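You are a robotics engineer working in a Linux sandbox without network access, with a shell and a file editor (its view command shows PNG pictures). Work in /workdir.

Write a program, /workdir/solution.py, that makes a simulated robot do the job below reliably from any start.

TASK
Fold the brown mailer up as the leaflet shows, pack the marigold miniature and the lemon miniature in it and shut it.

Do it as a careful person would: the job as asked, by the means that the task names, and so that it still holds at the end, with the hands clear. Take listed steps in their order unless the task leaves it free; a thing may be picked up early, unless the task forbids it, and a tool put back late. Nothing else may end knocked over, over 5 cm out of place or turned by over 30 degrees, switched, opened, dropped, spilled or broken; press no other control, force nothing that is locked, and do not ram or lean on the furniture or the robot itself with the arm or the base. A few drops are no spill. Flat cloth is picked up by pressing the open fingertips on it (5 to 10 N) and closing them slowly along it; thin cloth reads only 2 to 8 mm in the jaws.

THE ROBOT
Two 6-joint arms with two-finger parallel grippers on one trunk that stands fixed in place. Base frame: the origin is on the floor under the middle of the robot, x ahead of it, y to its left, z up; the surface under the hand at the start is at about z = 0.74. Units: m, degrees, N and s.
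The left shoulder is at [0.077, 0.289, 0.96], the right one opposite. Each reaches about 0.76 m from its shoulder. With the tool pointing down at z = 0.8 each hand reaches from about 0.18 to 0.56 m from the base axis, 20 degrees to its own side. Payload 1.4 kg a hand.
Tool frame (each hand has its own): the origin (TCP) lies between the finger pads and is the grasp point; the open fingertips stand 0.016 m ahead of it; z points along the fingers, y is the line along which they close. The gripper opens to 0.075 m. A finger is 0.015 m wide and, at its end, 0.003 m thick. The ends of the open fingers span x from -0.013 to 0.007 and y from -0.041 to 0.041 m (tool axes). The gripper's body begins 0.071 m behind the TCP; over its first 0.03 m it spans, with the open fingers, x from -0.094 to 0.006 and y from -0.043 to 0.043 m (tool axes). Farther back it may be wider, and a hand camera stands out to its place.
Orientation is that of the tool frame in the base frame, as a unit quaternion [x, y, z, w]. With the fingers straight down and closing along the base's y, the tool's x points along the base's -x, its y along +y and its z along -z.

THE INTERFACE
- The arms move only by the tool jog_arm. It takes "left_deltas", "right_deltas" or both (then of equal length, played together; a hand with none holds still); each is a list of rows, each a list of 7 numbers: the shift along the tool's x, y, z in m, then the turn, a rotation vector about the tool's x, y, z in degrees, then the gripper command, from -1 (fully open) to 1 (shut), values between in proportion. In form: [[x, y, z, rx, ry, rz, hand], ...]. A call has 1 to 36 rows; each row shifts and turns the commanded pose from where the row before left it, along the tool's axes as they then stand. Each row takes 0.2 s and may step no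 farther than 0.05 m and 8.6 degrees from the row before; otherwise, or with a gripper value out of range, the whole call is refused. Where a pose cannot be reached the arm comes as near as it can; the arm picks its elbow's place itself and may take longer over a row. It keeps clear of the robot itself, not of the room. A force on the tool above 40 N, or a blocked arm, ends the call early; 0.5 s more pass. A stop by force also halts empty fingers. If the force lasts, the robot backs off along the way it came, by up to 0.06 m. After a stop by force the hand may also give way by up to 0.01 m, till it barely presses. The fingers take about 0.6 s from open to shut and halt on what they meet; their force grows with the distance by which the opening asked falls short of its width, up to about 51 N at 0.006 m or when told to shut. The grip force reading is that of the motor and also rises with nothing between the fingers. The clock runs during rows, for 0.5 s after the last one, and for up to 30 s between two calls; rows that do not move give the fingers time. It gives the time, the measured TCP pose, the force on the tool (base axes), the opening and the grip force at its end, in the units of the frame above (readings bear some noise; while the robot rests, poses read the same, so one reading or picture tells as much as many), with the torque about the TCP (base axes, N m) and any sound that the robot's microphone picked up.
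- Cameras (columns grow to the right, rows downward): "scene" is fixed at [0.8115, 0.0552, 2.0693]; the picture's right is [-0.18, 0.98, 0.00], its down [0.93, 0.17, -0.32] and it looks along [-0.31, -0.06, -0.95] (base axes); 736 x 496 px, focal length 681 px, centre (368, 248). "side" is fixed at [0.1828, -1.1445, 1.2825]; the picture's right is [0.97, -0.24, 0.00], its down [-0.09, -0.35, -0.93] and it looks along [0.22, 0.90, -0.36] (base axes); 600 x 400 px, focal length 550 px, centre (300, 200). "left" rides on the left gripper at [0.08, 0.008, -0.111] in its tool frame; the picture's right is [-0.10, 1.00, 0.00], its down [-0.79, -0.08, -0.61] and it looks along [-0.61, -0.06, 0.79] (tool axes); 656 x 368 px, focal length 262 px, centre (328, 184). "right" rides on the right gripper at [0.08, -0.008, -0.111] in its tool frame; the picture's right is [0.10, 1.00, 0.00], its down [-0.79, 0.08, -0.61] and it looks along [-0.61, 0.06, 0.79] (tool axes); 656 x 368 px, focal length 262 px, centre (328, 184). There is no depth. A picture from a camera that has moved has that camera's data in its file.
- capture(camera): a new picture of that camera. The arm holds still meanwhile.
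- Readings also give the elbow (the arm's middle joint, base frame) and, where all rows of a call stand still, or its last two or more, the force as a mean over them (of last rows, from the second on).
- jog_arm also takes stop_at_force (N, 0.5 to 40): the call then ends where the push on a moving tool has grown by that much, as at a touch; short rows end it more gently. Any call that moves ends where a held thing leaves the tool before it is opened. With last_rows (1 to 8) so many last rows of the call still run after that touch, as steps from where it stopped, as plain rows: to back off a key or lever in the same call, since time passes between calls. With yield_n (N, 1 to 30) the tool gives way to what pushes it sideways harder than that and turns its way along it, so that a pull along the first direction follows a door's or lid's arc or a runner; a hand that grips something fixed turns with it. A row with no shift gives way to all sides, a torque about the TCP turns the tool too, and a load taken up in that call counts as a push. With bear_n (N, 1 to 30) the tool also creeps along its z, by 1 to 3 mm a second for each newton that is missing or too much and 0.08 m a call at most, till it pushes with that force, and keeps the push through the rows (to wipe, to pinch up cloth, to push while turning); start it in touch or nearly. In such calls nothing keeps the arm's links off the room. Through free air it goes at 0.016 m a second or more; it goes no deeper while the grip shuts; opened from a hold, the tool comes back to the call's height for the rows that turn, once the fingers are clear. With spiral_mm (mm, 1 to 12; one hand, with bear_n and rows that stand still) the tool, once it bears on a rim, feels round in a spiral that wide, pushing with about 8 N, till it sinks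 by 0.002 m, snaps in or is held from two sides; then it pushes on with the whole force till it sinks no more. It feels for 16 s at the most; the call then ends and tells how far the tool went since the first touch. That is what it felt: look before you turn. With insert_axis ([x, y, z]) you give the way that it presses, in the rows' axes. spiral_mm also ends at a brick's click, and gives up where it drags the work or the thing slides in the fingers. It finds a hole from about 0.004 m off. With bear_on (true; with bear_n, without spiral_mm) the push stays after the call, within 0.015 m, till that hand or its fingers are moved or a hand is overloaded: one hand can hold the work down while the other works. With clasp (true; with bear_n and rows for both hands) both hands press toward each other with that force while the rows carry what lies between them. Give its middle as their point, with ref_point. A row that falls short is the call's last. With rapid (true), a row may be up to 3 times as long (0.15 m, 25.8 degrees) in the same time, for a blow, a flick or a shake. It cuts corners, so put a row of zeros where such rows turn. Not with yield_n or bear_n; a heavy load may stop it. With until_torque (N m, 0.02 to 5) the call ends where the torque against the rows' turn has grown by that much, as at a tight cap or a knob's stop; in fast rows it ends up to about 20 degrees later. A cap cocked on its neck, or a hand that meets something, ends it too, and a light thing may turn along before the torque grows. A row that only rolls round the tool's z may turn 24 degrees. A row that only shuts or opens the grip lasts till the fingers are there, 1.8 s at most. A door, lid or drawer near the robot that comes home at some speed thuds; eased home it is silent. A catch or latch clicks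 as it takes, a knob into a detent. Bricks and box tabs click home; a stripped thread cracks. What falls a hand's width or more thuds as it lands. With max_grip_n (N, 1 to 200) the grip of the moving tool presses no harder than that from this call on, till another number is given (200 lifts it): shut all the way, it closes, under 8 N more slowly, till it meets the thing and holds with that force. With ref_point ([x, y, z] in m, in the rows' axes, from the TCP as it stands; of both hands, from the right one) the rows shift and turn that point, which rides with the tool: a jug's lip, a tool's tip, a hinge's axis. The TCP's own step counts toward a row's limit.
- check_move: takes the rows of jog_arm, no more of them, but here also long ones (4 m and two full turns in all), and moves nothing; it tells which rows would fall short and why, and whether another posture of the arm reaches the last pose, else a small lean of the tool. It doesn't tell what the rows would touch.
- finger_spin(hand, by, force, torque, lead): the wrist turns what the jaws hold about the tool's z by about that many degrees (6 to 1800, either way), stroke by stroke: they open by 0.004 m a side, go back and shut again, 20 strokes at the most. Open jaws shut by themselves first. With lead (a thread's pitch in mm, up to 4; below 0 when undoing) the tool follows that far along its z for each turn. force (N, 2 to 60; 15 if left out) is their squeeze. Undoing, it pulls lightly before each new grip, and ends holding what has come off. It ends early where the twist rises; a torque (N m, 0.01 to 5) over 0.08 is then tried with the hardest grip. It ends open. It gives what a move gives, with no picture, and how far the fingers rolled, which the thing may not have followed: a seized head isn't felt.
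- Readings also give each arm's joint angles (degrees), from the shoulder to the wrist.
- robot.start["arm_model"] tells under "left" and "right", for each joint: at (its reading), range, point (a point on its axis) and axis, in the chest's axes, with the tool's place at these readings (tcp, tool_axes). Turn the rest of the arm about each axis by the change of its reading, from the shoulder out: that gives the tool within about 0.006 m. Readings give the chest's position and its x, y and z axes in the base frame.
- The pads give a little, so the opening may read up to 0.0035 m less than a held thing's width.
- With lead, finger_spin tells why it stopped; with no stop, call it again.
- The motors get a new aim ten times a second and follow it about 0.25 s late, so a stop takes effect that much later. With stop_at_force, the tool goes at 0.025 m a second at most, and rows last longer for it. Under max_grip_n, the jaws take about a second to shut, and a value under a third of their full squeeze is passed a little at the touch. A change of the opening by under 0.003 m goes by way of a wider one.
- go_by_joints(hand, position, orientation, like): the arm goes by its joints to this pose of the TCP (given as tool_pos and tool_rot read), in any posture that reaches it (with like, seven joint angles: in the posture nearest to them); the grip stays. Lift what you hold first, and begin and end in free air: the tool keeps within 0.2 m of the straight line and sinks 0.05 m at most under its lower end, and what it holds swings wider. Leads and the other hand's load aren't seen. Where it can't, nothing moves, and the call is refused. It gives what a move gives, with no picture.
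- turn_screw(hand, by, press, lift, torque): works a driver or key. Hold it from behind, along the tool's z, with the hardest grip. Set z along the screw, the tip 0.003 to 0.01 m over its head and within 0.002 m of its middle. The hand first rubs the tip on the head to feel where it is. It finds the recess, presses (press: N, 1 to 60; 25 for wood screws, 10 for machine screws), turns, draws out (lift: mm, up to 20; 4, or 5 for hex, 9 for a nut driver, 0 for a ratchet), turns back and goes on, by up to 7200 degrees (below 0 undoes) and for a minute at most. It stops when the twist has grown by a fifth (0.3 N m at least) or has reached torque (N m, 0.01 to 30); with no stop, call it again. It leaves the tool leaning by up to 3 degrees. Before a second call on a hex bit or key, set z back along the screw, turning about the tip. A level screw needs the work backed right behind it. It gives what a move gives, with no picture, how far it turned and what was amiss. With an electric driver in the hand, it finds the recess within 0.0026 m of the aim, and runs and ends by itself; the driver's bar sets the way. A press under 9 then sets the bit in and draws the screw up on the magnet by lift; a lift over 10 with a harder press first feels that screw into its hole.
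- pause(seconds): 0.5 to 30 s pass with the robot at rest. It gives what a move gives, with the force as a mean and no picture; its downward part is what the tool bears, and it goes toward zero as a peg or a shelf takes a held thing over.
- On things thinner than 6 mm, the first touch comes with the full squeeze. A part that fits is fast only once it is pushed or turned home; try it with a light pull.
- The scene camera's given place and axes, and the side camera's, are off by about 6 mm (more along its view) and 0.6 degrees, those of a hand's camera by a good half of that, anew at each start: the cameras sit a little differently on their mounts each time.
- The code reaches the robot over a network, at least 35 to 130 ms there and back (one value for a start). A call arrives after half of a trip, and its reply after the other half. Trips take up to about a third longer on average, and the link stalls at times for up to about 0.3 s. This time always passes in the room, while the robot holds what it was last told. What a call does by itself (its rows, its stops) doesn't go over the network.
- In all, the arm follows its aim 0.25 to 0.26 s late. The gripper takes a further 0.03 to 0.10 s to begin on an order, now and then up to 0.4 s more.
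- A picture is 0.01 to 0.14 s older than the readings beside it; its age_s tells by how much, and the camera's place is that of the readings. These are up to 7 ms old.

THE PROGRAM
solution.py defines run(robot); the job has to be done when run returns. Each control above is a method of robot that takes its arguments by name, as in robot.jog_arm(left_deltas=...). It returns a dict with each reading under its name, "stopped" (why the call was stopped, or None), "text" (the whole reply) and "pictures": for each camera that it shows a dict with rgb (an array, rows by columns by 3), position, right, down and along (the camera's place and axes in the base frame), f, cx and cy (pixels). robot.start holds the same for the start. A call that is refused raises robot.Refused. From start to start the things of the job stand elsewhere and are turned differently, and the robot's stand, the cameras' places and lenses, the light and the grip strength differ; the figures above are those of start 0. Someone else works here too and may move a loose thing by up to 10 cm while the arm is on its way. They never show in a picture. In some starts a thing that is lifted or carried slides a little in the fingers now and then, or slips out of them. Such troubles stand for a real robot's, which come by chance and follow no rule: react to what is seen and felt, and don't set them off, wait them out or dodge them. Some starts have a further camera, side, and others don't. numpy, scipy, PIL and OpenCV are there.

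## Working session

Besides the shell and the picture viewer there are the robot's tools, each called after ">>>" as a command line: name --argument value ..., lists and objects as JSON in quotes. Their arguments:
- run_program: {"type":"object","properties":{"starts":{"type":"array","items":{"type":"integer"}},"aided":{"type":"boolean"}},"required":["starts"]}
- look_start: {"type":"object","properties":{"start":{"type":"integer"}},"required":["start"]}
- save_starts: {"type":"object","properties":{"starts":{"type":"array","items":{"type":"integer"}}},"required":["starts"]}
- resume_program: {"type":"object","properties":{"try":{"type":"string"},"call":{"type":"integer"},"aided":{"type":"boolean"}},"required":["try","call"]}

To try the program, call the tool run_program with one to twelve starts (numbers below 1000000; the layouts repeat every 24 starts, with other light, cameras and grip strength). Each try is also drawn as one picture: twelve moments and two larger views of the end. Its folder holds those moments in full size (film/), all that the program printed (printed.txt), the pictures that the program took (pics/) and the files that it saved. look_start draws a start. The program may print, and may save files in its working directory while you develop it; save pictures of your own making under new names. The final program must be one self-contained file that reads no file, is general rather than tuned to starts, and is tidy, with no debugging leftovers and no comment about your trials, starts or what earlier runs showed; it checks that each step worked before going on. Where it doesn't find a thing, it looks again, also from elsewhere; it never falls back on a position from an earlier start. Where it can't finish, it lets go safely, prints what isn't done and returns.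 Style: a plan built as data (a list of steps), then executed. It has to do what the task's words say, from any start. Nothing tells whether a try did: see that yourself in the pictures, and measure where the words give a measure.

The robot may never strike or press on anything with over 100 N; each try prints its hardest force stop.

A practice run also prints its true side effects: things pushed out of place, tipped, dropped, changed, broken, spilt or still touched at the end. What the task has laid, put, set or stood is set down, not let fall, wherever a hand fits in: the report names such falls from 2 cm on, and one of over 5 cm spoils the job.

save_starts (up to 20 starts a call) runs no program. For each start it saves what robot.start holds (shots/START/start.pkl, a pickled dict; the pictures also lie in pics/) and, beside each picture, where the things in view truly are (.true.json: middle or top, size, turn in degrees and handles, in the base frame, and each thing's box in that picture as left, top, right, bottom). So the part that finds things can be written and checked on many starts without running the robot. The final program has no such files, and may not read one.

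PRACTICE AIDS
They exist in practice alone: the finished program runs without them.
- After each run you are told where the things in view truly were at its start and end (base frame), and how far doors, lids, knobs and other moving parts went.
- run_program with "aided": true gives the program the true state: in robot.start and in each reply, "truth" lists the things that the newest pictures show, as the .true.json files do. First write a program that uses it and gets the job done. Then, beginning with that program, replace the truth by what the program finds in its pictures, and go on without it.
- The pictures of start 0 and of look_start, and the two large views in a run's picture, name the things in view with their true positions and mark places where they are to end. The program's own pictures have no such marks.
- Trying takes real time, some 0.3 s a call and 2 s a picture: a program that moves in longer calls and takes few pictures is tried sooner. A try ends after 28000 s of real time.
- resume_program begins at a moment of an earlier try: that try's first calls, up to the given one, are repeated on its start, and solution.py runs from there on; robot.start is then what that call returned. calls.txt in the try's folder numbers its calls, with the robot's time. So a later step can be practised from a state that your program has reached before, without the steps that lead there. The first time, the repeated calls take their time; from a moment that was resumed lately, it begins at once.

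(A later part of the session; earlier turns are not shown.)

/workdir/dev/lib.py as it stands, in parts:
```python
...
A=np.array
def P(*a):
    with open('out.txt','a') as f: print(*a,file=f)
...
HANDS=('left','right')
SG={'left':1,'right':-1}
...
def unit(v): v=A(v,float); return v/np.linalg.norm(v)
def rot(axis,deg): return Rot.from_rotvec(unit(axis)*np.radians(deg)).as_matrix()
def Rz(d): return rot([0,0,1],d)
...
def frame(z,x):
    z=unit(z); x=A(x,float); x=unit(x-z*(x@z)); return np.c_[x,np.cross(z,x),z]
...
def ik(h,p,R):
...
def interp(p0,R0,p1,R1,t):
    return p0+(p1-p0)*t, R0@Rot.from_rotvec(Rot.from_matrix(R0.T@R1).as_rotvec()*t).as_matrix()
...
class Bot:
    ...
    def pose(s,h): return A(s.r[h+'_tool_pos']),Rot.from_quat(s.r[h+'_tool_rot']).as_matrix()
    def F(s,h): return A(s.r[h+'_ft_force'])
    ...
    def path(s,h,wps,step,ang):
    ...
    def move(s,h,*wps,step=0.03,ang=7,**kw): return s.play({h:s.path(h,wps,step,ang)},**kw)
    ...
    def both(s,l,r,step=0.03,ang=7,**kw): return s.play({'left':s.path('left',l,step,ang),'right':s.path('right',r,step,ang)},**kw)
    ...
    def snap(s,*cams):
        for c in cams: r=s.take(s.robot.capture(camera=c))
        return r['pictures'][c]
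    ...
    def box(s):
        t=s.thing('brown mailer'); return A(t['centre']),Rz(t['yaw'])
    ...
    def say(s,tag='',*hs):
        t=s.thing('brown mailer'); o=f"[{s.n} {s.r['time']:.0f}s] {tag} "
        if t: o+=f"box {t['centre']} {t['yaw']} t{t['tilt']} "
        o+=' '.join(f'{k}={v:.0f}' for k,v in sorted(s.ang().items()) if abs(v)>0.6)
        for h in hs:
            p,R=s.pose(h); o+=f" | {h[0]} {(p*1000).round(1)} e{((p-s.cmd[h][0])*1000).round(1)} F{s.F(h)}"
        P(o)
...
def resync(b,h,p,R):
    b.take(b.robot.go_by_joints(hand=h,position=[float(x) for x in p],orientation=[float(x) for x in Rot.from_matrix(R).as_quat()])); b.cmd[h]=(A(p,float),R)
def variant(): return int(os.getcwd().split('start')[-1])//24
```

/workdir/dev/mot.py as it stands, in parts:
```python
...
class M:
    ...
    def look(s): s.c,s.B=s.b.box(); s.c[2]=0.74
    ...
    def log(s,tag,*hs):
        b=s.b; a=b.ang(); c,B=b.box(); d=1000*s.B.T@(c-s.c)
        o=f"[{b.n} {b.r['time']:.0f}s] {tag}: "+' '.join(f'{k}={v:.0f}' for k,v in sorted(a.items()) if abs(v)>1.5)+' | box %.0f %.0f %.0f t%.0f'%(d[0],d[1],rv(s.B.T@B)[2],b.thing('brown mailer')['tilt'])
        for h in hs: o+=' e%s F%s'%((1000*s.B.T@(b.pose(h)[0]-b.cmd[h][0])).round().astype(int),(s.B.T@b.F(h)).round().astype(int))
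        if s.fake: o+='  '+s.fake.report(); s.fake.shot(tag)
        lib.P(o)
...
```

>>> run_program --starts '[0]' --aided true

```text
start 0: the program ran to its end; ended at 60 s after 39 calls; force stops 0; side effects: none; picture: runs/017_start0/film.png
truly, at the start (base frame, m): brown mailer middle [0.407, 0.022, 0.741], turned -76.0 degrees; marigold miniature middle [0.483, 0.322, 0.748], turned -43.0 degrees; brown mailer inside top [0.411, 0.023, 0.742], turned -76.0 degrees; lemon miniature middle [0.482, -0.346, 0.748], turned 129.0 degrees; brown mailer left front ear middle [0.304, 0.111, 0.741], turned to -0.0 degrees (shut 90.0, open 0.0); brown mailer left outer wall middle [0.379, 0.136, 0.741], turned to -0.0 degrees (shut 90.0, open 0.0); brown mailer left wall top middle [0.372, 0.165, 0.741], turned to 0.0 degrees (shut 90.0, open 0.0); brown mailer left inner wall middle [0.365, 0.193, 0.741], turned to 0.0 degrees (shut 90.0, open 0.0); brown mailer front wall middle [0.329, 0.002, 0.741], turned to 0.0 degrees (shut 90.0, open 0.0); brown mailer left back ear middle [0.457, 0.149, 0.741], turned to 0.0 degrees (shut 90.0, open 0.0); brown mailer back wall middle [0.485, 0.041, 0.741], turned to -0.0 degrees (shut 90.0, open 0.0); brown mailer right front ear middle [0.358, -0.106, 0.741], turned to -0.0 degrees (shut 90.0, open 0.0); brown mailer left lid wing middle [0.539, 0.16, 0.741], turned to 0.0 degrees (shut 90.0, open 0.0); brown mailer right outer wall middle [0.436, -0.093, 0.741], turned to -0.0 degrees (shut 90.0, open 0.0); brown mailer lid middle [0.562, 0.061, 0.741], turned to -0.0 degrees (shut 90.0, open 0.0); brown mailer right wall top middle [0.443, -0.121, 0.741], turned to 0.0 degrees (shut 90.0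, open 0.0)
truly, at the end (base frame, m): brown mailer middle [0.42, 0.02, 0.754], turned -70.0 degrees; marigold miniature middle [0.483, 0.322, 0.748], turned -43.0 degrees; brown mailer inside top [0.424, 0.022, 0.754], turned -70.0 degrees; lemon miniature middle [0.482, -0.346, 0.748], turned 129.0 degrees; brown mailer left inner wall middle [0.359, 0.186, 0.754], turned to -0.0 degrees (shut 90.0, open 0.0); brown mailer left wall top middle [0.369, 0.159, 0.754], turned to -0.0 degrees (shut 90.0, open 0.0); brown mailer left outer wall middle [0.379, 0.131, 0.754], turned to 0.4 degrees (shut 90.0, open 0.0); brown mailer left front ear middle [0.311, 0.099, 0.777], turned to 0.7 degrees (shut 90.0, open 0.0); brown mailer right outer wall middle [0.461, -0.09, 0.754], turned to 0.2 degrees (shut 90.0, open 0.0); brown mailer right wall top middle [0.471, -0.118, 0.754], turned to -0.0 degrees (shut 90.0, open 0.0); brown mailer right back ear middle [0.531, -0.058, 0.741], turned to 0.1 degrees (shut 90.0, open 0.0); brown mailer right front ear middle [0.388, -0.11, 0.777], turned to 0.1 degrees (shut 90.0, open 0.0); brown mailer right inner wall middle [0.481, -0.145, 0.754], turned to -0.0 degrees (shut 90.0, open 0.0); brown mailer left back ear middle [0.454, 0.152, 0.741], turned to 0.5 degrees (shut 90.0, open 0.0); brown mailer back wall middle [0.494, 0.048, 0.741], turned to 14.3 degrees (shut 90.0, open 0.0); brown mailer front wall middle [0.348, -0.006, 0.778], turned to 10.3 degrees (shut 90.0, open 0.0)
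truly, parts that move: brown mailer left front ear turns from 90 (shut) to 0 (open) degrees: -0 at the start, -0 to 0.7 on the way, 0.7 at the end; brown mailer left outer wall turns from 90 (shut) to 0 (open) degrees: -0 at the start, -0 to 0.7 on the way, 0.4 at the end; brown mailer left wall top turns from 90 (shut) to 0 (open) degrees: 0 at the start, 0 to 0 on the way, -0 at the end; brown mailer left inner wall turns from 90 (shut) to 0 (open) degrees: 0 at the start, 0 to 0 on the way, -0 at the end; brown mailer front wall turns from 90 (shut) to 0 (open) degrees: 0 at the start, 0 to 43.6 on the way, 10.3 at the end; brown mailer left back ear turns from 90 (shut) to 0 (open) degrees: 0 at the start, 0 to 0.5 on the way, 0.5 at the end; brown mailer back wall turns from 90 (shut) to 0 (open) degrees: -0 at the start, -0 to 43.8 on the way, 14.3 at the end; brown mailer right front ear turns from 90 (shut) to 0 (open) degrees: -0 at the start, -0 to 0.1 on the way, 0.1 at the end
```

```bash
cd /workdir; cat runs/017_start0/out.txt; ls runs/017_start0 runs/017_start0/film runs/017_start0/pics
```

```text
[2 3s] start box [0.407, 0.022, 0.741] -76.0 t0 
[8 12s] hold back:  | box 9 2 0 t0 e[ 5 -3 14] F[-9 -1 22]
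[13 17s] edge:  | box 10 3 0 t0 e[  1 -12   3] F[  4 -10   3]
[14 19s] lift: B=2 | box 10 4 0 t2 e[  2 -11  -2] F[-1 -1 -4]
[15 22s] 30: B=25 F=6 | box 10 8 0 t25 e[  3 -13   1] F[ 1 -4 -2]
   UNREACHABLE right (np.float64(-1.889859998851236), 7) [ 0.3923 -0.0126  0.8821] [ 44.  59.  40.  90.  85. -60.]
[16 24s] 58: B=44 F=36 | box 10 18 0 t44 e[ 2 -8  3] F[  7 -15   0]
[17 26s] let go: B=15 F=14 | box 10 5 0 t15
[19 30s] free: B=15 F=14 | box 10 5 0 t15
[23 36s] hold front: B=15 F=6 | box -0 -2 0 t6 e[-3 -6  8] F[-13   2  30]
[24 37s] under: B=16 F=5 rw=-2 | box -2 0 2 t5
[25 39s] 30: B=22 F=36 rw=15 | box -3 -8 4 t36 e[ 5 -2 -8] F[ 3 11  0]
[26 41s] 48: B=25 F=44 rw=48 | box -3 -12 4 t44 e[ 4  1 -5] F[ 2 10  0]
[27 44s] down: B=16 rw=38 | box -4 3 4 t1
[29 46s] free: F=10 rw=22 | box -6 7 6 t11
[33 50s] hold base: B=14 F=10 rw=22 | box -0 -1 0 t0 e[10 -3 15] F[-4 -1 15]
   UNREACHABLE right (np.float64(-22.904382801837375), 7) [ 0.5438 -0.0317  0.8553] [17. 80. 14. 77. 45. -9.]
   >> ['right hand out of reach, approached as far as the arm can: row 2 (row 2: the arm is stretched; short by 0.016 m and 3.0 degrees)']
[34 51s] 65: B=14 F=10 rw=22 | box -0 -1 0 t0 e[0 0 0] F[-1 -4  2]
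   UNREACHABLE right (np.float64(-27.184200046007412), 5) [ 0.5055 -0.0344  0.8565] [19. 80. 14. 88. 48. -7.]
   >> ['right hand out of reach, approached as far as the arm can: row 1 (row 1: the arm is stretched; short by 0.007 m and 3.0 degrees)']
[35 51s] 138: B=14 F=10 rw=22 | box -0 -1 0 t0 e[0 0 0] F[ 0  7 -3]
[36 53s] holder out: B=14 rw=22 | box 0 1 0 t14
[37 58s] 162: B=14 F=10 | box 0 1 0 t13 e[ 0 -8  3] F[ 0  9 -3]
   UNREACHABLE right (np.float64(-65.36352765210019), 14) [ 0.5739 -0.1378  0.8486] [  6.  82.  14.  92.  45. -22.]
   >> ['right hand out of reach, approached as far as the arm can: row 6 (row 6: joint 4 at its end (1 is at the shoulder); short by 0.008 m and 1.0 degrees)']
[38 60s] up: B=14 F=10 | box 0 1 0 t14
runs/017_start0:
calls.txt
film
film.png
log.pkl
out.txt
pics
printed.txt
solution.py

runs/017_start0/film:
00_0s.png
01_3s.png
02_8s.png
03_14s.png
04_19s.png
05_26s.png
06_34s.png
07_39s.png
08_45s.png
09_51s.png
10_58s.png
11_60s.png

runs/017_start0/pics:
000_left.json
000_left.png
000_right.json
000_right.png
000_scene.json
000_scene.png
000_side.json
000_side.png
002_scene.json
002_scene.png
024_side.json
024_side.png
037_side.json
037_side.png
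048_side.json
048_side.png
```

View /workdir/runs/017_start0/film.png

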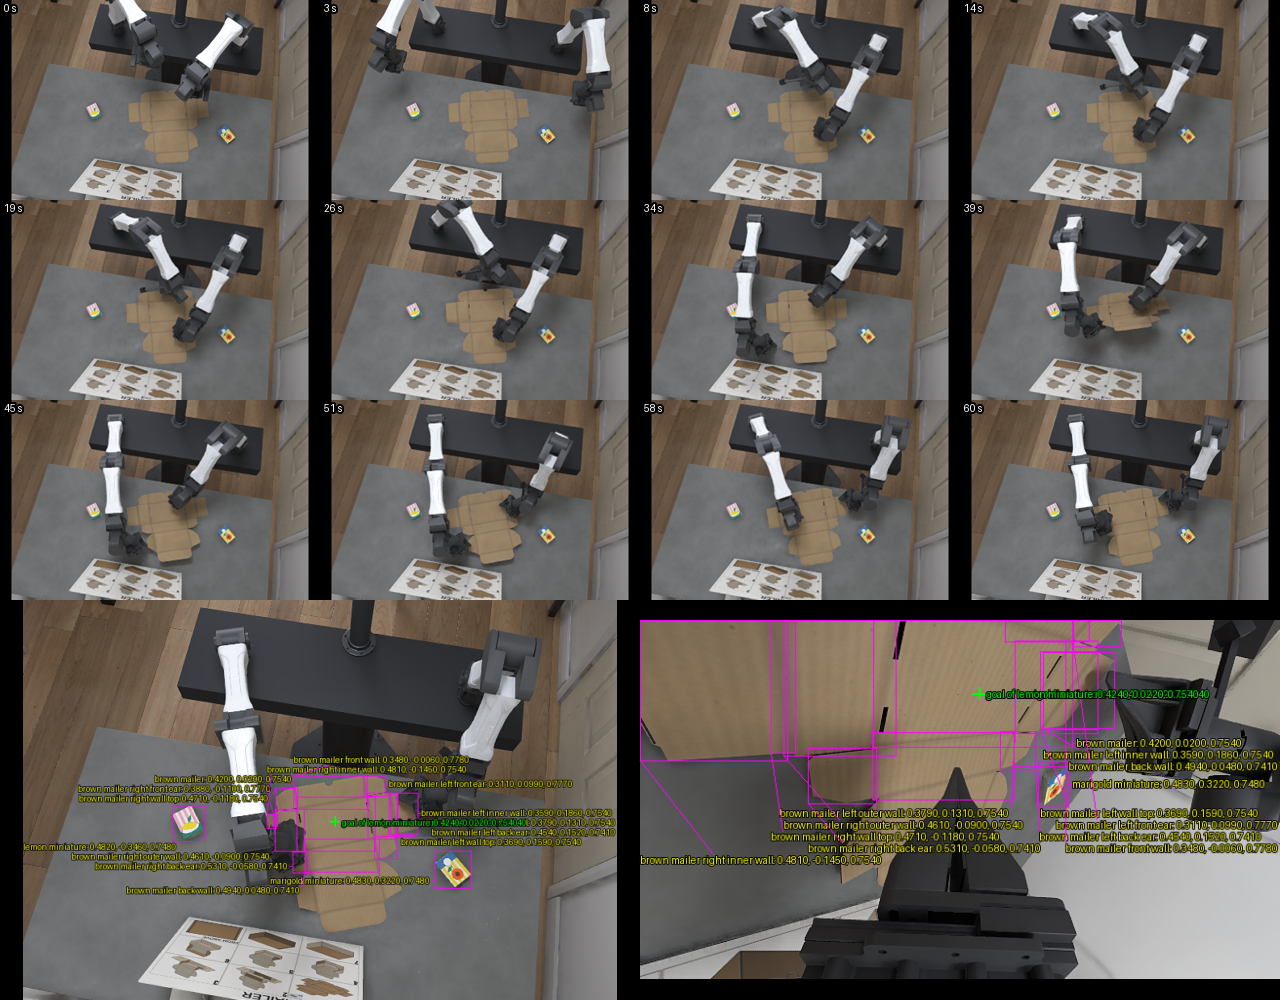

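```bash
cd /workdir; python - <<'E'
import re
s=open('dev/mot.py').read()
s+='''
def upright(h,p,head=-90,want=8):
    "least-leaning attitude that reaches p"
    for lean in range(0,50,4):
        d=unit([0.06-p[0],SG[h]*0.3-p[1]]); R=rot([-d[1],d[0],0],lean)@frame([0,0,-1],[-1,0,0])
        if ik(h,p-R@[0,0,0.016],R)[1]>=want: return R
    return R
def tipw(h,p,R=None,g=1):
    p=A(p,float); R=upright(h,p) if R is None else R
    return p-R@[0,0,0.016],R,g
def S0(m,x0=0.41,y0=0.0,yaw0=-90):
    b=m.b
    for it in range(8):
        m.look(); yaw=np.degrees(np.arctan2(m.B[1,0],m.B[0,0])); dy=(yaw0-yaw+180)%360-180; dc=A([x0,y0,0.74])-m.c
        P('S0',it,dc.round(4),round(dy,1))
        if np.linalg.norm(dc)<0.008 and abs(dy)<2.5: break
        turn=np.clip(dy,-50,50); a0=-turn/2
        def pts(t,z,off={'left':0,'right':0}): return {h:m.c+dc*t+Rz(a0+turn*t)@[0,SG[h]*0.085,0]+[0,0,z]+off[h] for h in HANDS}
        Rs={h:[upright(h,pts(t,0)[h]) for t in(0,1)] for h in HANDS}
        def way(t,z,off={'left':0,'right':0}): return {h:tipw(h,pts(t,z[h] if isinstance(z,dict) else z,off)[h],interp(m.c,Rs[h][0],m.c,Rs[h][1],t)[1]) for h in HANDS}
        def go(*ws,**kw): b.both([w['left'] for w in ws],[w['right'] for w in ws],**kw)
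        go(way(0,0.06),way(0,0.015),step=0.04); z={h:0.004 for h in HANDS}
        for i in range(6):
            go(way(0,z)); f={h:b.F(h)[2] for h in HANDS}
            if min(f.values())>6: break
            for h in HANDS:
                if f[h]<=6: z[h]-=0.003
        e0={h:b.pose(h)[0]-b.cmd[h][0] for h in HANDS}
        go(*[way(t,z) for t in(0.25,0.5,0.75,1)],step=0.008,ang=3); m.log('dragged',*HANDS)
        off={h:-(b.pose(h)[0]-b.cmd[h][0]-e0[h])*[1,1,0] for h in HANDS}
        go(way(1,z,off),step=0.004); m.log('caught up',*HANDS)
        go(way(1,z),way(1,0.01),step=0.005); go(way(1,0.06))
def park(m):
    m.b.both([([0.3,0.4,0.95],D,1)],[([0.3,-0.4,0.95],D,1)],step=0.045,ang=8)
'''
open('dev/mot.py','w').write(s)
E
cat > solution.py <<'E'
import sys; sys.path.insert(0,'/workdir/dev')
from mot import *
def run(robot):
    b=Bot(robot)
    b.both([([0.3,0.4,0.95],D,1)],[([0.3,-0.4,0.95],D,1)])
    b.snap('scene'); m=M(b); b.say('start')
    S0(m); m.look(); b.say('S0 done')
E
```

```text
(no output)
```

>>> run_program --starts '[0,3]' --aided true

```text
start 0: the program ran to its end; ended at 88 s after 75 calls; force stops 0; side effects: none; picture: runs/018_start0/film.png
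truly, at the start (base frame, m): brown mailer middle [0.407, 0.022, 0.741], turned -76.0 degrees; marigold miniature middle [0.483, 0.322, 0.748], turned -43.0 degrees; brown mailer inside top [0.411, 0.023, 0.742], turned -76.0 degrees; lemon miniature middle [0.482, -0.346, 0.748], turned 129.0 degrees; brown mailer left front ear middle [0.304, 0.111, 0.741], turned to -0.0 degrees (shut 90.0, open 0.0); brown mailer left outer wall middle [0.379, 0.136, 0.741], turned to -0.0 degrees (shut 90.0, open 0.0); brown mailer left wall top middle [0.372, 0.165, 0.741], turned to 0.0 degrees (shut 90.0, open 0.0); brown mailer left inner wall middle [0.365, 0.193, 0.741], turned to 0.0 degrees (shut 90.0, open 0.0); brown mailer front wall middle [0.329, 0.002, 0.741], turned to 0.0 degrees (shut 90.0, open 0.0); brown mailer left back ear middle [0.457, 0.149, 0.741], turned to 0.0 degrees (shut 90.0, open 0.0); brown mailer back wall middle [0.485, 0.041, 0.741], turned to -0.0 degrees (shut 90.0, open 0.0); brown mailer right front ear middle [0.358, -0.106, 0.741], turned to -0.0 degrees (shut 90.0, open 0.0); brown mailer left lid wing middle [0.539, 0.16, 0.741], turned to 0.0 degrees (shut 90.0, open 0.0); brown mailer right outer wall middle [0.436, -0.093, 0.741], turned to -0.0 degrees (shut 90.0, open 0.0); brown mailer lid middle [0.562, 0.061, 0.741], turned to -0.0 degrees (shut 90.0, open 0.0); brown mailer right wall top middle [0.443, -0.121, 0.741], turned to 0.0 degrees (shut 90.0, open 0.0)
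truly, at the end (base frame, m): brown mailer middle [0.41, 0.007, 0.741], turned -85.0 degrees; marigold miniature middle [0.483, 0.322, 0.748], turned -43.0 degrees; brown mailer inside top [0.414, 0.007, 0.742], turned -85.0 degrees; lemon miniature middle [0.482, -0.346, 0.748], turned 129.0 degrees; brown mailer right outer wall middle [0.42, -0.111, 0.741], turned to 0.0 degrees (shut 90.0, open 0.0); brown mailer left outer wall middle [0.4, 0.124, 0.741], turned to 0.0 degrees (shut 90.0, open 0.0); brown mailer right wall top middle [0.423, -0.14, 0.741], turned to -0.0 degrees (shut 90.0, open 0.0); brown mailer left wall top middle [0.397, 0.153, 0.741], turned to 0.0 degrees (shut 90.0, open 0.0); brown mailer left back ear middle [0.479, 0.125, 0.741], turned to 0.0 degrees (shut 90.0, open 0.0); brown mailer right front ear middle [0.341, -0.112, 0.741], turned to 0.0 degrees (shut 90.0, open 0.0); brown mailer left inner wall middle [0.395, 0.182, 0.741], turned to -0.0 degrees (shut 90.0, open 0.0); brown mailer right inner wall middle [0.425, -0.169, 0.741], turned to -0.0 degrees (shut 90.0, open 0.0); brown mailer right back ear middle [0.498, -0.098, 0.741], turned to 0.0 degrees (shut 90.0, open 0.0); brown mailer left front ear middle [0.322, 0.111, 0.741], turned to 0.0 degrees (shut 90.0, open 0.0); brown mailer back wall middle [0.49, 0.013, 0.741], turned to -0.0 degrees (shut 90.0, open 0.0); brown mailer front wall middle [0.33, 0.0, 0.741], turned to 0.1 degrees (shut 90.0, open 0.0)
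truly, parts that move: brown mailer left front ear turns from 90 (shut) to 0 (open) degrees: -0 at the start, -0 to -0 on the way, 0 at the end; brown mailer left outer wall turns from 90 (shut) to 0 (open) degrees: -0 at the start, -0 to -0 on the way, 0 at the end; brown mailer left wall top turns from 90 (shut) to 0 (open) degrees: 0 at the start, 0 to 0 on the way, 0 at the end; brown mailer left inner wall turns from 90 (shut) to 0 (open) degrees: 0 at the start, 0 to 0 on the way, -0 at the end; brown mailer front wall turns from 90 (shut) to 0 (open) degrees: 0 at the start, 0 to 0.1 on the way, 0.1 at the end; brown mailer left back ear turns from 90 (shut) to 0 (open) degrees: 0 at the start, 0 to 0.1 on the way, 0 at the end; brown mailer back wall turns from 90 (shut) to 0 (open) degrees: -0 at the start, -0 to -0 on the way, -0 at the end; brown mailer right front ear turns from 90 (shut) to 0 (open) degrees: -0 at the start, -0 to -0 on the way, 0 at the end

start 3: the program ran to its end; ended at 109 s after 74 calls; force stops 0; side effects: none; picture: runs/018_start3/film.png
truly, at the start (base frame, m): brown mailer middle [0.482, -0.013, 0.741], turned 46.0 degrees; marigold miniature middle [0.438, 0.36, 0.748], turned -165.0 degrees; brown mailer inside top [0.479, -0.011, 0.742], turned 46.0 degrees; lemon miniature middle [0.501, -0.237, 0.748], turned -95.0 degrees; brown mailer tuck flap middle [0.312, 0.15, 0.741], turned to -0.0 degrees (shut 90.0, open 0.0); brown mailer lid middle [0.367, 0.097, 0.741], turned to -0.0 degrees (shut 90.0, open 0.0); brown mailer left lid wing middle [0.295, 0.025, 0.741], turned to 0.0 degrees (shut 90.0, open 0.0); brown mailer right lid wing middle [0.437, 0.173, 0.741], turned to 0.0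 degrees (shut 90.0, open 0.0); brown mailer back wall middle [0.424, 0.043, 0.741], turned to -0.0 degrees (shut 90.0, open 0.0); brown mailer left back ear middle [0.348, -0.039, 0.741], turned to 0.0 degrees (shut 90.0, open 0.0); brown mailer right back ear middle [0.503, 0.122, 0.741], turned to 0.0 degrees (shut 90.0, open 0.0); brown mailer left outer wall middle [0.401, -0.098, 0.741], turned to -0.0 degrees (shut 90.0, open 0.0); brown mailer right outer wall middle [0.564, 0.072, 0.741], turned to -0.0 degrees (shut 90.0, open 0.0); brown mailer left wall top middle [0.38, -0.12, 0.741], turned to 0.0 degrees (shut 90.0, open 0.0); brown mailer right wall top middle [0.584, 0.093, 0.741], turned to 0.0 degrees (shut 90.0, open 0.0); brown mailer left inner wall middle [0.36, -0.14, 0.741], turned to 0.0 degrees (shut 90.0, open 0.0)
truly, at the end (base frame, m): brown mailer middle [0.395, 0.008, 0.741], turned -70.0 degrees; marigold miniature middle [0.438, 0.36, 0.748], turned -165.0 degrees; brown mailer inside top [0.399, 0.009, 0.742], turned -70.0 degrees; lemon miniature middle [0.501, -0.237, 0.748], turned -95.0 degrees; brown mailer right outer wall middle [0.436, -0.103, 0.741], turned to 0.0 degrees (shut 90.0, open 0.0); brown mailer left back ear middle [0.431, 0.14, 0.741], turned to 0.4 degrees (shut 90.0, open 0.0); brown mailer right front ear middle [0.359, -0.124, 0.742], turned to 1.0 degrees (shut 90.0, open 0.0); brown mailer back wall middle [0.471, 0.036, 0.741], turned to 0.0 degrees (shut 90.0, open 0.0); brown mailer right wall top middle [0.446, -0.13, 0.741], turned to -0.0 degrees (shut 90.0, open 0.0); brown mailer left outer wall middle [0.354, 0.119, 0.741], turned to 0.1 degrees (shut 90.0, open 0.0); brown mailer front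 wall middle [0.32, -0.019, 0.741], turned to 0.3 degrees (shut 90.0, open 0.0); brown mailer right inner wall middle [0.456, -0.157, 0.741], turned to -0.0 degrees (shut 90.0, open 0.0); brown mailer left lid wing middle [0.512, 0.16, 0.741], turned to 0.4 degrees (shut 90.0, open 0.0); brown mailer left wall top middle [0.344, 0.146, 0.741], turned to -0.1 degrees (shut 90.0, open 0.0); brown mailer lid middle [0.545, 0.063, 0.741], turned to 0.0 degrees (shut 90.0, open 0.0); brown mailer right back ear middle [0.508, -0.07, 0.741], turned to 0.3 degrees (shut 90.0, open 0.0)
truly, parts that move: brown mailer tuck flap turns from 90 (shut) to 0 (open) degrees: -0 at the start, -0 to -0 on the way, 0 at the end; brown mailer lid turns from 90 (shut) to 0 (open) degrees: -0 at the start, -0 to 0.1 on the way, 0 at the end; brown mailer left lid wing turns from 90 (shut) to 0 (open) degrees: 0 at the start, 0 to 0.4 on the way, 0.4 at the end; brown mailer right lid wing turns from 90 (shut) to 0 (open) degrees: 0 at the start, 0 to 0.2 on the way, 0.2 at the end; brown mailer back wall turns from 90 (shut) to 0 (open) degrees: -0 at the start, -0.1 to -0 on the way, 0 at the end; brown mailer left back ear turns from 90 (shut) to 0 (open) degrees: 0 at the start, 0 to 0.4 on the way, 0.4 at the end; brown mailer right back ear turns from 90 (shut) to 0 (open) degrees: 0 at the start, 0 to 0.3 on the way, 0.3 at the end; brown mailer left outer wall turns from 90 (shut) to 0 (open) degrees: -0 at the start, -0 to 0.2 on the way, 0.1 at the end
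```

```bash
cd /workdir; cat runs/018_start*/out.txt
```

```text
[2 3s] start box [0.407, 0.022, 0.741] -76.0 t0 
S0 0 [ 0.003 -0.022  0.   ] -14.0
[8 11s] dragged:  | box 2 0 -1 t0 e[-10  -8   4] F[-9 -7  4] e[-14  16   6] F[-4  6 13]
[9 13s] caught up:  | box 12 -2 -6 t0 e[-9 -6  4] F[-7 -5  5] e[-18  24   6] F[-4  7 12]
S0 1 [ 0.002 -0.009  0.   ] -8.0
[17 23s] dragged:  | box 0 0 0 t0 e[ -9 -10   4] F[-6 -8  6] e[-7  7  4] F[-3  6  8]
[18 24s] caught up:  | box 1 1 -2 t0 e[-10 -11   4] F[-6 -7  6] e[-9 14  4] F[-3  7  9]
S0 2 [ 0.001 -0.008  0.   ] -6.0
[27 34s] dragged:  | box 0 0 0 t0 e[-7 -9  4] F[-7 -8  5] e[-8  7  6] F[-4  6 12]
[28 35s] caught up:  | box 1 -0 0 t0 e[-10 -11   4] F[-7 -8  5] e[-11  13   6] F[-2  7 13]
S0 3 [ 0.    -0.007  0.   ] -6.0
[36 44s] dragged:  | box 0 0 0 t0 e[-6 -8  5] F[-6 -7  6] e[-6  7  6] F[-2  5 13]
[37 45s] caught up:  | box 0 0 -1 t0 e[-10 -12   4] F[-6 -7  5] e[-9 14  6] F[-2  7 13]
S0 4 [ 0.    -0.007  0.   ] -5.0
[46 55s] dragged:  | box 0 0 0 t0 e[-6 -7  4] F[-6 -7  5] e[-6  6  6] F[-2  6 13]
[47 56s] caught up:  | box 0 0 0 t0 e[ -9 -10   4] F[-7 -8  6] e[-10  11   6] F[-4  5 13]
S0 5 [ 0.    -0.007  0.   ] -5.0
[54 64s] dragged:  | box 0 0 0 t0 e[-4 -4  2] F[-5 -8  4] e[-6  6  4] F[-3  7  8]
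[55 65s] caught up:  | box 0 0 0 t0 e[-5 -5  2] F[-6 -8  3] e[-9 12  4] F[-2  7 10]
S0 6 [ 0.    -0.007  0.   ] -5.0
[63 74s] dragged:  | box 0 0 0 t0 e[-6 -7  4] F[-6 -7  5] e[-6  5  6] F[-2  6 13]
[64 75s] caught up:  | box 0 0 0 t0 e[-10 -12   4] F[-7 -8  5] e[-10  11   6] F[-2  6 12]
S0 7 [ 0.    -0.007  0.   ] -5.0
[72 84s] dragged:  | box 0 0 0 t0 e[-6 -7  4] F[-5 -6  7] e[-6  5  6] F[-3  6 11]
[73 85s] caught up:  | box 0 0 0 t0 e[ -8 -10   4] F[-6 -8  6] e[-10  11   6] F[-3  6 13]
[75 88s] S0 done box [0.41, 0.007, 0.741] -85.0 t0 
[2 2s] start box [0.482, -0.013, 0.741] 46.0 t0 
S0 0 [-0.072  0.013  0.   ] -136.0
[8 14s] dragged:  | box -32 49 -28 t0 e[-5  7  7] F[-3  5  6] e[ 21 -20   5] F[ 4 -8 14]
[9 16s] caught up:  | box -38 58 -37 t0 e[-8 11  7] F[-5  8  6] e[ 27 -19   5] F[ 5 -8 13]
S0 1 [-0.003  0.001  0.   ] -99.0
[18 28s] dragged:  | box -7 7 -12 t0 e[-17   7   6] F[-10   7   6] e[32 -3  5] F[ 9 -4 14]
[19 30s] caught up:  | box -13 12 -21 t0 e[-13   5   7] F[-10   5   5] e[39  4  5] F[10 -3 13]
S0 2 [ 0.015 -0.007  0.   ] -78.0
[27 42s] dragged:  | box -2 3 -14 t0 e[-17   2   7] F[-11   3   5] e[25 11  6] F[ 6  0 14]
[28 44s] caught up:  | box -5 3 -19 t0 e[-17   0   7] F[-12   2   6] e[34 19  5] F[10  3 13]
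S0 3 [ 0.025 -0.009  0.   ] -58.0
[35 55s] dragged:  | box 2 1 -12 t0 e[-8 -4  4] F[-11  -2   3] e[12 14  4] F[2 1 8]
[36 56s] caught up:  | box -1 -1 -14 t0 e[-5 -5  4] F[-9 -3  4] e[18 23  3] F[ 8  5 10]
S0 4 [ 0.026 -0.009  0.   ] -44.0
[44 67s] dragged:  | box 1 4 -5 t0 e[-7 -5  4] F[-8 -3  4] e[12 25  6] F[ 6  6 14]
[45 70s] caught up:  | box -4 -1 -9 t0 e[-3 -5  4] F[-9 -4  3] e[14 36  4] F[ 6  7 12]
S0 5 [ 0.03  -0.011  0.   ] -35.0
[53 81s] dragged:  | box 3 4 -3 t0 e[-5 -7  4] F[-9 -6  4] e[ 2 19  6] F[ 1  4 12]
[54 82s] caught up:  | box 3 4 -4 t0 e[-5 -6  4] F[-8 -7  4] e[ 3 34  5] F[ 2  7 11]
S0 6 [ 0.026 -0.011  0.   ] -31.0
[62 93s] dragged:  | box 2 3 -2 t0 e[-6 -8  4] F[-9 -7  4] e[-2 18  6] F[ 1  5 11]
[63 94s] caught up:  | box 2 3 -3 t0 e[-5 -7  4] F[-9 -6  4] e[-2 33  6] F[ 0  7 10]
S0 7 [ 0.023 -0.01   0.   ] -28.0
[71 105s] dragged:  | box 4 6 -6 t0 e[-10 -11   7] F[-7 -6  9] e[-3 13  4] F[-1  3  7]
[72 106s] caught up:  | box 6 6 -8 t0 e[-10 -11   7] F[-9 -8  6] e[-3 24  3] F[0 8 8]
[74 109s] S0 done box [0.395, 0.008, 0.741] -70.0 t0 rfe=1
```

```bash
cd /workdir; cat > solution.py <<'E'
import sys; sys.path.insert(0,'/workdir/dev')
from mot import *
def run(robot):
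    b=Bot(robot); k=variant()
    b.both([([0.3,0.4,0.95],D,1)],[([0.3,-0.4,0.95],D,1)])
    b.snap('scene'); m=M(b); b.say('start'); h='right'
    def rs(): b.cmd[h]=(b.cmd[h][0],b.cmd[h][1])
    if k==0:
      for op in (0,60):
        for bear in (1,4):
          for d in ((-40,0),(40,0),(0,-40),(0,40)):
            m.look(); p=m.c+m.B@[0,0.04,0]; d3=A([*d,0])/1000; R=upright(h,p+[0.04,0,0]); g=1-2*op/75
            b.move(h,tipw(h,p+[0,0,0.03],R,g),tipw(h,p+[0,0,0.004],R,g))
            b.move(h,(None,),(None,),(None,),(None,),(None,),(None,),bear_n=bear); p0=b.pose(h)[0]; c0=b.box()[0]; f0=b.F(h)
            b.move(h,tipw(h,p+d3+[0,0,0.004],R,g),step=0.005,bear_n=bear); p1=b.pose(h)[0]; c1=b.box()[0]
            P(f'op{op} bear{bear} d{d}: z0 {1000*(p0[2]-0.756):.1f} hand {(1000*(p1-p0)).round()} box {(1000*(c1-c0)).round()[:2]} F0 {f0} F {b.F(h)}')
            b.move(h,tipw(h,p+d3+[0,0,0.03],R,g)); P('      after',(1000*(b.pose(h)[0]-b.cmd[h][0])).round())
            resync(b,h,*tipw(h,p+[0,0,0.04],R)[:2])
    else:
      for bear in (1,3):
        for lean in (0,10):
          for (u,v),d in (((170,-62),(0,1)),((170,62),(0,-1)),((212,0),(-1,0))):
            m.look(); p=m.c+m.B@A([u,v,0])/1000; d3=m.B@A([*d,0]); R=rot([-d3[1],d3[0],0],lean)@m.B@frame([0,0,-1],[0,-1,0] if d[0] else [1,0,0]); g=1
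            b.move(h,tipw(h,p+[0,0,0.03],R,g),tipw(h,p+[0,0,0.004],R,g))
            b.move(h,(None,),(None,),(None,),(None,),(None,),(None,),bear_n=bear); p0=b.pose(h)[0]; c0=b.box()[0]; f0=b.F(h)
            b.move(h,tipw(h,p+d3*0.05+[0,0,0.004],R,g),step=0.005,bear_n=bear); p1=b.pose(h)[0]; c1,B1=b.box()
            q=c1+B1@A([u,v,0])/1000
            P(f'lean{lean} bear{bear} d{d}: z0 {1000*(p0[2]-0.756):.1f} hand {(1000*m.B.T@(p1-p0)).round()} point {(1000*m.B.T@(q-p)).round()[:2]} F0 {f0} F {b.F(h)}')
            b.move(h,tipw(h,p+d3*0.03+[0,0,0.03],R,g)); P('      after',(1000*(b.pose(h)[0]-b.cmd[h][0])).round())
            resync(b,h,*tipw(h,p+[0,0,0.04],R)[:2])
E
```

```text
(no output)
```

>>> run_program --starts '[0,24]' --aided true

```text
start 0: the program ran to its end; ended at 118 s after 82 calls; force stops 0; side effects: none; picture: runs/019_start0/film.png
truly, at the start (base frame, m): brown mailer middle [0.407, 0.022, 0.741], turned -76.0 degrees; marigold miniature middle [0.483, 0.322, 0.748], turned -43.0 degrees; brown mailer inside top [0.411, 0.023, 0.742], turned -76.0 degrees; lemon miniature middle [0.482, -0.346, 0.748], turned 129.0 degrees; brown mailer left front ear middle [0.304, 0.111, 0.741], turned to -0.0 degrees (shut 90.0, open 0.0); brown mailer left outer wall middle [0.379, 0.136, 0.741], turned to -0.0 degrees (shut 90.0, open 0.0); brown mailer left wall top middle [0.372, 0.165, 0.741], turned to 0.0 degrees (shut 90.0, open 0.0); brown mailer left inner wall middle [0.365, 0.193, 0.741], turned to 0.0 degrees (shut 90.0, open 0.0); brown mailer front wall middle [0.329, 0.002, 0.741], turned to 0.0 degrees (shut 90.0, open 0.0); brown mailer left back ear middle [0.457, 0.149, 0.741], turned to 0.0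 degrees (shut 90.0, open 0.0); brown mailer back wall middle [0.485, 0.041, 0.741], turned to -0.0 degrees (shut 90.0, open 0.0); brown mailer right front ear middle [0.358, -0.106, 0.741], turned to -0.0 degrees (shut 90.0, open 0.0); brown mailer left lid wing middle [0.539, 0.16, 0.741], turned to 0.0 degrees (shut 90.0, open 0.0); brown mailer right outer wall middle [0.436, -0.093, 0.741], turned to -0.0 degrees (shut 90.0, open 0.0); brown mailer lid middle [0.562, 0.061, 0.741], turned to -0.0 degrees (shut 90.0, open 0.0); brown mailer right wall top middle [0.443, -0.121, 0.741], turned to 0.0 degrees (shut 90.0, open 0.0)
truly, at the end (base frame, m): brown mailer middle [0.441, 0.062, 0.741], turned -75.0 degrees; marigold miniature middle [0.483, 0.322, 0.748], turned -43.0 degrees; brown mailer inside top [0.445, 0.063, 0.742], turned -75.0 degrees; lemon miniature middle [0.482, -0.346, 0.748], turned 129.0 degrees; brown mailer back wall middle [0.519, 0.083, 0.741], turned to 0.0 degrees (shut 90.0, open 0.0); brown mailer right outer wall middle [0.472, -0.052, 0.741], turned to 0.0 degrees (shut 90.0, open 0.0); brown mailer right back ear middle [0.546, -0.025, 0.741], turned to 0.2 degrees (shut 90.0, open 0.0); brown mailer front wall middle [0.363, 0.041, 0.741], turned to 0.2 degrees (shut 90.0, open 0.0); brown mailer right wall top middle [0.48, -0.08, 0.741], turned to -0.0 degrees (shut 90.0, open 0.0); brown mailer right front ear middle [0.394, -0.067, 0.741], turned to 0.1 degrees (shut 90.0, open 0.0); brown mailer lid middle [0.595, 0.104, 0.741], turned to 0.0 degrees (shut 90.0, open 0.0); brown mailer left outer wall middle [0.41, 0.176, 0.741], turned to 0.0 degrees (shut 90.0, open 0.0); brown mailer left back ear middle [0.487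, 0.191, 0.741], turned to 0.3 degrees (shut 90.0, open 0.0); brown mailer right inner wall middle [0.487, -0.108, 0.741], turned to -0.0 degrees (shut 90.0, open 0.0); brown mailer right lid wing middle [0.624, 0.006, 0.741], turned to 0.1 degrees (shut 90.0, open 0.0); brown mailer left front ear middle [0.335, 0.149, 0.741], turned to 0.0 degrees (shut 90.0, open 0.0)
truly, parts that move: brown mailer left front ear turns from 90 (shut) to 0 (open) degrees: -0 at the start, -0 to -0 on the way, 0 at the end; brown mailer left outer wall turns from 90 (shut) to 0 (open) degrees: -0 at the start, -0 to 0.1 on the way, 0 at the end; brown mailer left wall top turns from 90 (shut) to 0 (open) degrees: 0 at the start, 0 to 0 on the way, 0 at the end; brown mailer left inner wall turns from 90 (shut) to 0 (open) degrees: 0 at the start, 0 to 0 on the way, 0 at the end; brown mailer front wall turns from 90 (shut) to 0 (open) degrees: 0 at the start, 0 to 0.2 on the way, 0.2 at the end; brown mailer left back ear turns from 90 (shut) to 0 (open) degrees: 0 at the start, 0 to 0.3 on the way, 0.3 at the end; brown mailer back wall turns from 90 (shut) to 0 (open) degrees: -0 at the start, -0 to 0.1 on the way, 0 at the end; brown mailer right front ear turns from 90 (shut) to 0 (open) degrees: -0 at the start, -0 to 0.1 on the way, 0.1 at the end

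start 24: the program ran to its end; ended at 111 s after 62 calls; force stops 0; side effects: none; picture: runs/019_start24/film.png
truly, at the start (base frame, m): brown mailer middle [0.407, 0.022, 0.741], turned -76.0 degrees; marigold miniature middle [0.483, 0.322, 0.748], turned -43.0 degrees; brown mailer inside top [0.411, 0.023, 0.742], turned -76.0 degrees; lemon miniature middle [0.482, -0.346, 0.748], turned 129.0 degrees; brown mailer right front ear middle [0.358, -0.106, 0.741], turned to -0.0 degrees (shut 90.0, open 0.0); brown mailer front wall middle [0.329, 0.002, 0.741], turned to 0.0 degrees (shut 90.0, open 0.0); brown mailer right outer wall middle [0.436, -0.093, 0.741], turned to -0.0 degrees (shut 90.0, open 0.0); brown mailer right wall top middle [0.443, -0.121, 0.741], turned to 0.0 degrees (shut 90.0, open 0.0); brown mailer right inner wall middle [0.45, -0.149, 0.741], turned to 0.0 degrees (shut 90.0, open 0.0); brown mailer right back ear middle [0.511, -0.067, 0.741], turned to 0.0 degrees (shut 90.0, open 0.0); brown mailer left front ear middle [0.304, 0.111, 0.741], turned to -0.0 degrees (shut 90.0, open 0.0); brown mailer back wall middle [0.485, 0.041, 0.741], turned to -0.0 degrees (shut 90.0, open 0.0); brown mailer left outer wall middle [0.379, 0.136, 0.741], turned to -0.0 degrees (shut 90.0, open 0.0); brown mailer left wall top middle [0.372, 0.165, 0.741], turned to 0.0 degrees (shut 90.0, open 0.0); brown mailer right lid wing middle [0.589, -0.038, 0.741], turned to 0.0 degrees (shut 90.0, open 0.0); brown mailer left back ear middle [0.457, 0.149, 0.741], turned to 0.0 degrees (shut 90.0, open 0.0)
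truly, at the end (base frame, m): brown mailer middle [0.407, 0.139, 0.741], turned -85.0 degrees; marigold miniature middle [0.485, 0.326, 0.748], turned -50.0 degrees; brown mailer inside top [0.41, 0.139, 0.742], turned -85.0 degrees; lemon miniature middle [0.482, -0.346, 0.748], turned 129.0 degrees; brown mailer right inner wall middle [0.421, -0.037, 0.741], turned to -0.0 degrees (shut 90.0, open 0.0); brown mailer right wall top middle [0.419, -0.008, 0.741], turned to 0.0 degrees (shut 90.0, open 0.0); brown mailer right outer wall middle [0.417, 0.021, 0.741], turned to -0.0 degrees (shut 90.0, open 0.0); brown mailer right front ear middle [0.337, 0.021, 0.741], turned to 0.0 degrees (shut 90.0, open 0.0); brown mailer right back ear middle [0.495, 0.034, 0.741], turned to 0.0 degrees (shut 90.0, open 0.0); brown mailer right lid wing middle [0.576, 0.05, 0.741], turned to 0.1 degrees (shut 90.0, open 0.0); brown mailer left inner wall middle [0.392, 0.314, 0.741], turned to 0.0 degrees (shut 90.0, open 0.0); brown mailer front wall middle [0.327, 0.132, 0.741], turned to 0.0 degrees (shut 90.0, open 0.0); brown mailer back wall middle [0.487, 0.145, 0.741], turned to -0.0 degrees (shut 90.0, open 0.0); brown mailer left wall top middle [0.394, 0.285, 0.741], turned to 0.0 degrees (shut 90.0, open 0.0); brown mailer left front ear middle [0.318, 0.243, 0.741], turned to 0.0 degrees (shut 90.0, open 0.0); brown mailer left outer wall middle [0.396, 0.256, 0.741], turned to -0.0 degrees (shut 90.0, open 0.0)
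truly, parts that move: brown mailer right front ear turns from 90 (shut) to 0 (open) degrees: -0 at the start, -0 to -0 on the way, 0 at the end; brown mailer front wall turns from 90 (shut) to 0 (open) degrees: 0 at the start, 0 to 0 on the way, 0 at the end; brown mailer right outer wall turns from 90 (shut) to 0 (open) degrees: -0 at the start, -0 to 0.3 on the way, -0 at the end; brown mailer right wall top turns from 90 (shut) to 0 (open) degrees: 0 at the start, -0.1 to 0 on the way, 0 at the end; brown mailer right inner wall turns from 90 (shut) to 0 (open) degrees: 0 at the start, 0 to 0.1 on the way, -0 at the end; brown mailer right back ear turns from 90 (shut) to 0 (open) degrees: 0 at the start, 0 to 0 on the way, 0 at the end; brown mailer left front ear turns from 90 (shut) to 0 (open) degrees: -0 at the start, -0 to -0 on the way, 0 at the end; brown mailer back wall turns from 90 (shut) to 0 (open) degrees: -0 at the start, -0 to -0 on the way, -0 at the end
```

```bash
cd /workdir; cut -c1-220 runs/019_start*/out.txt | awk '/>>/{c++; if(c>4) next} {print}'
```

```text
[2 3s] start box [0.407, 0.022, 0.741] -76.0 t0 
op0 bear1 d(-40, 0): z0 4.9 hand [-24.   5.   0.] box [-14.   3.] F0 [-0.8 -0.1  4.1] F [7.9 2.1 6.6]
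      after [ 4.  1. -6.]
op0 bear1 d(40, 0): z0 4.9 hand [42.  5.  1.] box [11.  4.] F0 [-7.4 -6.9  6.6] F [-9.5 -6.3  1.9]
      after [ 2.  3. -4.]
op0 bear1 d(0, -40): z0 4.8 hand [  5. -27.   0.] box [  3. -18.] F0 [-8.2 -7.1  5.5] F [5.8 6.3 5.4]
      after [ 2.  4. -6.]
op0 bear1 d(0, 40): z0 4.7 hand [ 4. 41.  1.] box [ 2. 10.] F0 [-8.5 -6.1  4.2] F [-8.1 -8.5  2.5]
      after [ 1.  1. -4.]
op0 bear4 d(-40, 0): z0 4.1 hand [-20.   7.   1.] box [-12.   6.] F0 [-8.4 -7.5  7.9] F [8.1 0.4 6.7]
      after [ 5.  1. -8.]
op0 bear4 d(40, 0): z0 4.2 hand [38.  6.  1.] box [21.  6.] F0 [-8.6 -6.1  7.5] F [-11.6  -6.1   4. ]
      after [ 1.  4. -6.]
op0 bear4 d(0, -40): z0 4.7 hand [  5. -18.  -1.] box [  3. -10.] F0 [-8.1 -6.8  8.4] F [3.1 8.  5.4]
      after [  3.   6. -11.]
op0 bear4 d(0, 40): z0 4.7 hand [ 8. 40.  1.] box [ 7. 23.] F0 [4.2 3.  7.4] F [-7.9 -8.8  5.2]
      after [ 3. -0. -5.]
op60 bear1 d(-40, 0): z0 11.3 hand [-22.   6.   1.] box [-15.   5.] F0 [6.5 4.3 4.2] F [7.2 3.6 3.7]
      after [ 2. -1.  2.]
op60 bear1 d(40, 0): z0 10.7 hand [41.  3.  1.] box [8. 3.] F0 [3.3 2.5 4.8] F [-10.1  -6.8   0.8]
      after [2. 2. 1.]
op60 bear1 d(0, -40): z0 11.9 hand [  7. -25.   1.] box [  5. -16.] F0 [4.7 5.  4.8] F [4.8 7.8 1.6]
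      after [-1.  2.  3.]
op60 bear1 d(0, 40): z0 10.5 hand [ 2. 37.  1.] box [ 3. 11.] F0 [5.9 5.2 5. ] F [-8.1 -9.4  3. ]
      after [1. 1. 2.]
op60 bear4 d(-40, 0): z0 10.8 hand [-14.   6.   0.] box [-7.  4.] F0 [4.8 3.6 7.1] F [7.6 0.2 7.2]
      after [ 4. -1. -3.]
op60 bear4 d(40, 0): z0 11.0 hand [42.  7.  2.] box [21.  6.] F0 [-1.4 -2.3  7.5] F [-10.7  -6.    3. ]
      after [-0.  2.  2.]
op60 bear4 d(0, -40): z0 13.2 hand [  6. -18.   1.] box [ 2. -9.] F0 [4.  3.9 7.7] F [ 2.5  5.2 11.3]
      after [ 0.  4. -1.]
op60 bear4 d(0, 40): z0 11.7 hand [ 2. 35.  1.] box [ 1. 18.] F0 [4.1 3.3 7.9] F [-8.8 -9.6  2.4]
      after [ 3. -0.  2.]
[2 3s] start box [0.407, 0.022, 0.741] -76.0 t0 
lean0 bear1 d(0, 1): z0 6.2 hand [ 0. 48. -4.] point [2. 8.] F0 [ 0.1 -0.2  2.6] F [-7.  -2.9  3.6]
      after [ 2. -0. -5.]
lean0 bear1 d(0, -1): z0 2.9 hand [  1. -29.  -2.] point [  1. -16.] F0 [-1.3 -0.7  2.4] F [8.5 2.5 3.2]
      after [ 4.  1. -5.]
lean0 bear1 d(-1, 0): z0 2.6 hand [-42.  -1.  -3.] point [-29.  -3.] F0 [-1.6 -0.3  3.4] F [-5.3 -5.4  6.1]
      after [ 2.  1. -9.]
lean10 bear1 d(0, 1): z0 5.3 hand [-1. 45. -2.] point [ 2. 19.] F0 [-0.5 -1.   3.2] F [-7.9 -2.8  3.5]
      after [-0. -1. -6.]
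lean10 bear1 d(0, -1): z0 2.6 hand [ -0. -31.  -2.] point [  1. -18.] F0 [-0.4 -0.3  3. ] F [7.  2.8 0. ]
      after [ 5. -0. -6.]
lean10 bear1 d(-1, 0): z0 3.4 hand [-46.   2.  -3.] point [-32.  -6.] F0 [-6.4 -2.1  1.3] F [-6.9 -5.7  3.3]
      after [  3.  -2. -10.]
lean0 bear3 d(0, 1): z0 0.3 hand [ 3. 32.  1.] point [ 2. 20.] F0 [-3.9 -4.1 10.3] F [-7.5 -3.4  6.2]
      after [ 1.  0. -9.]
lean0 bear3 d(0, -1): z0 1.5 hand [ -3. -16.  -1.] point [0. 0.] F0 [5.1 4.3 5. ] F [11.1  2.2  4.4]
      after [ 7.  1. -7.]
lean0 bear3 d(-1, 0): z0 -0.3 hand [-39.  -1.   0.] point [-23.   1.] F0 [1.2 1.5 6.3] F [-6.3 -7.4  4.9]
      after [  3.   1. -10.]
lean10 bear3 d(0, 1): z0 1.2 hand [ 2. 27. -0.] point [ 2. 16.] F0 [ 0.  -0.1  6.4] F [-11.5  -3.7   8.1]
      after [ -4.  -0. -12.]
lean10 bear3 d(0, -1): z0 1.6 hand [ -4. -14.  -1.] point [0. 0.] F0 [-9.8 -5.   7. ] F [10.4  2.5  5.2]
      after [  4.   4. -14.]
lean10 bear3 d(-1, 0): z0 0.1 hand [-31.  -2.  -0.] point [-13.   0.] F0 [5.6 4.7 6.8] F [ -7.  -11.5   6.8]
      after [  2.  -5. -14.]
```

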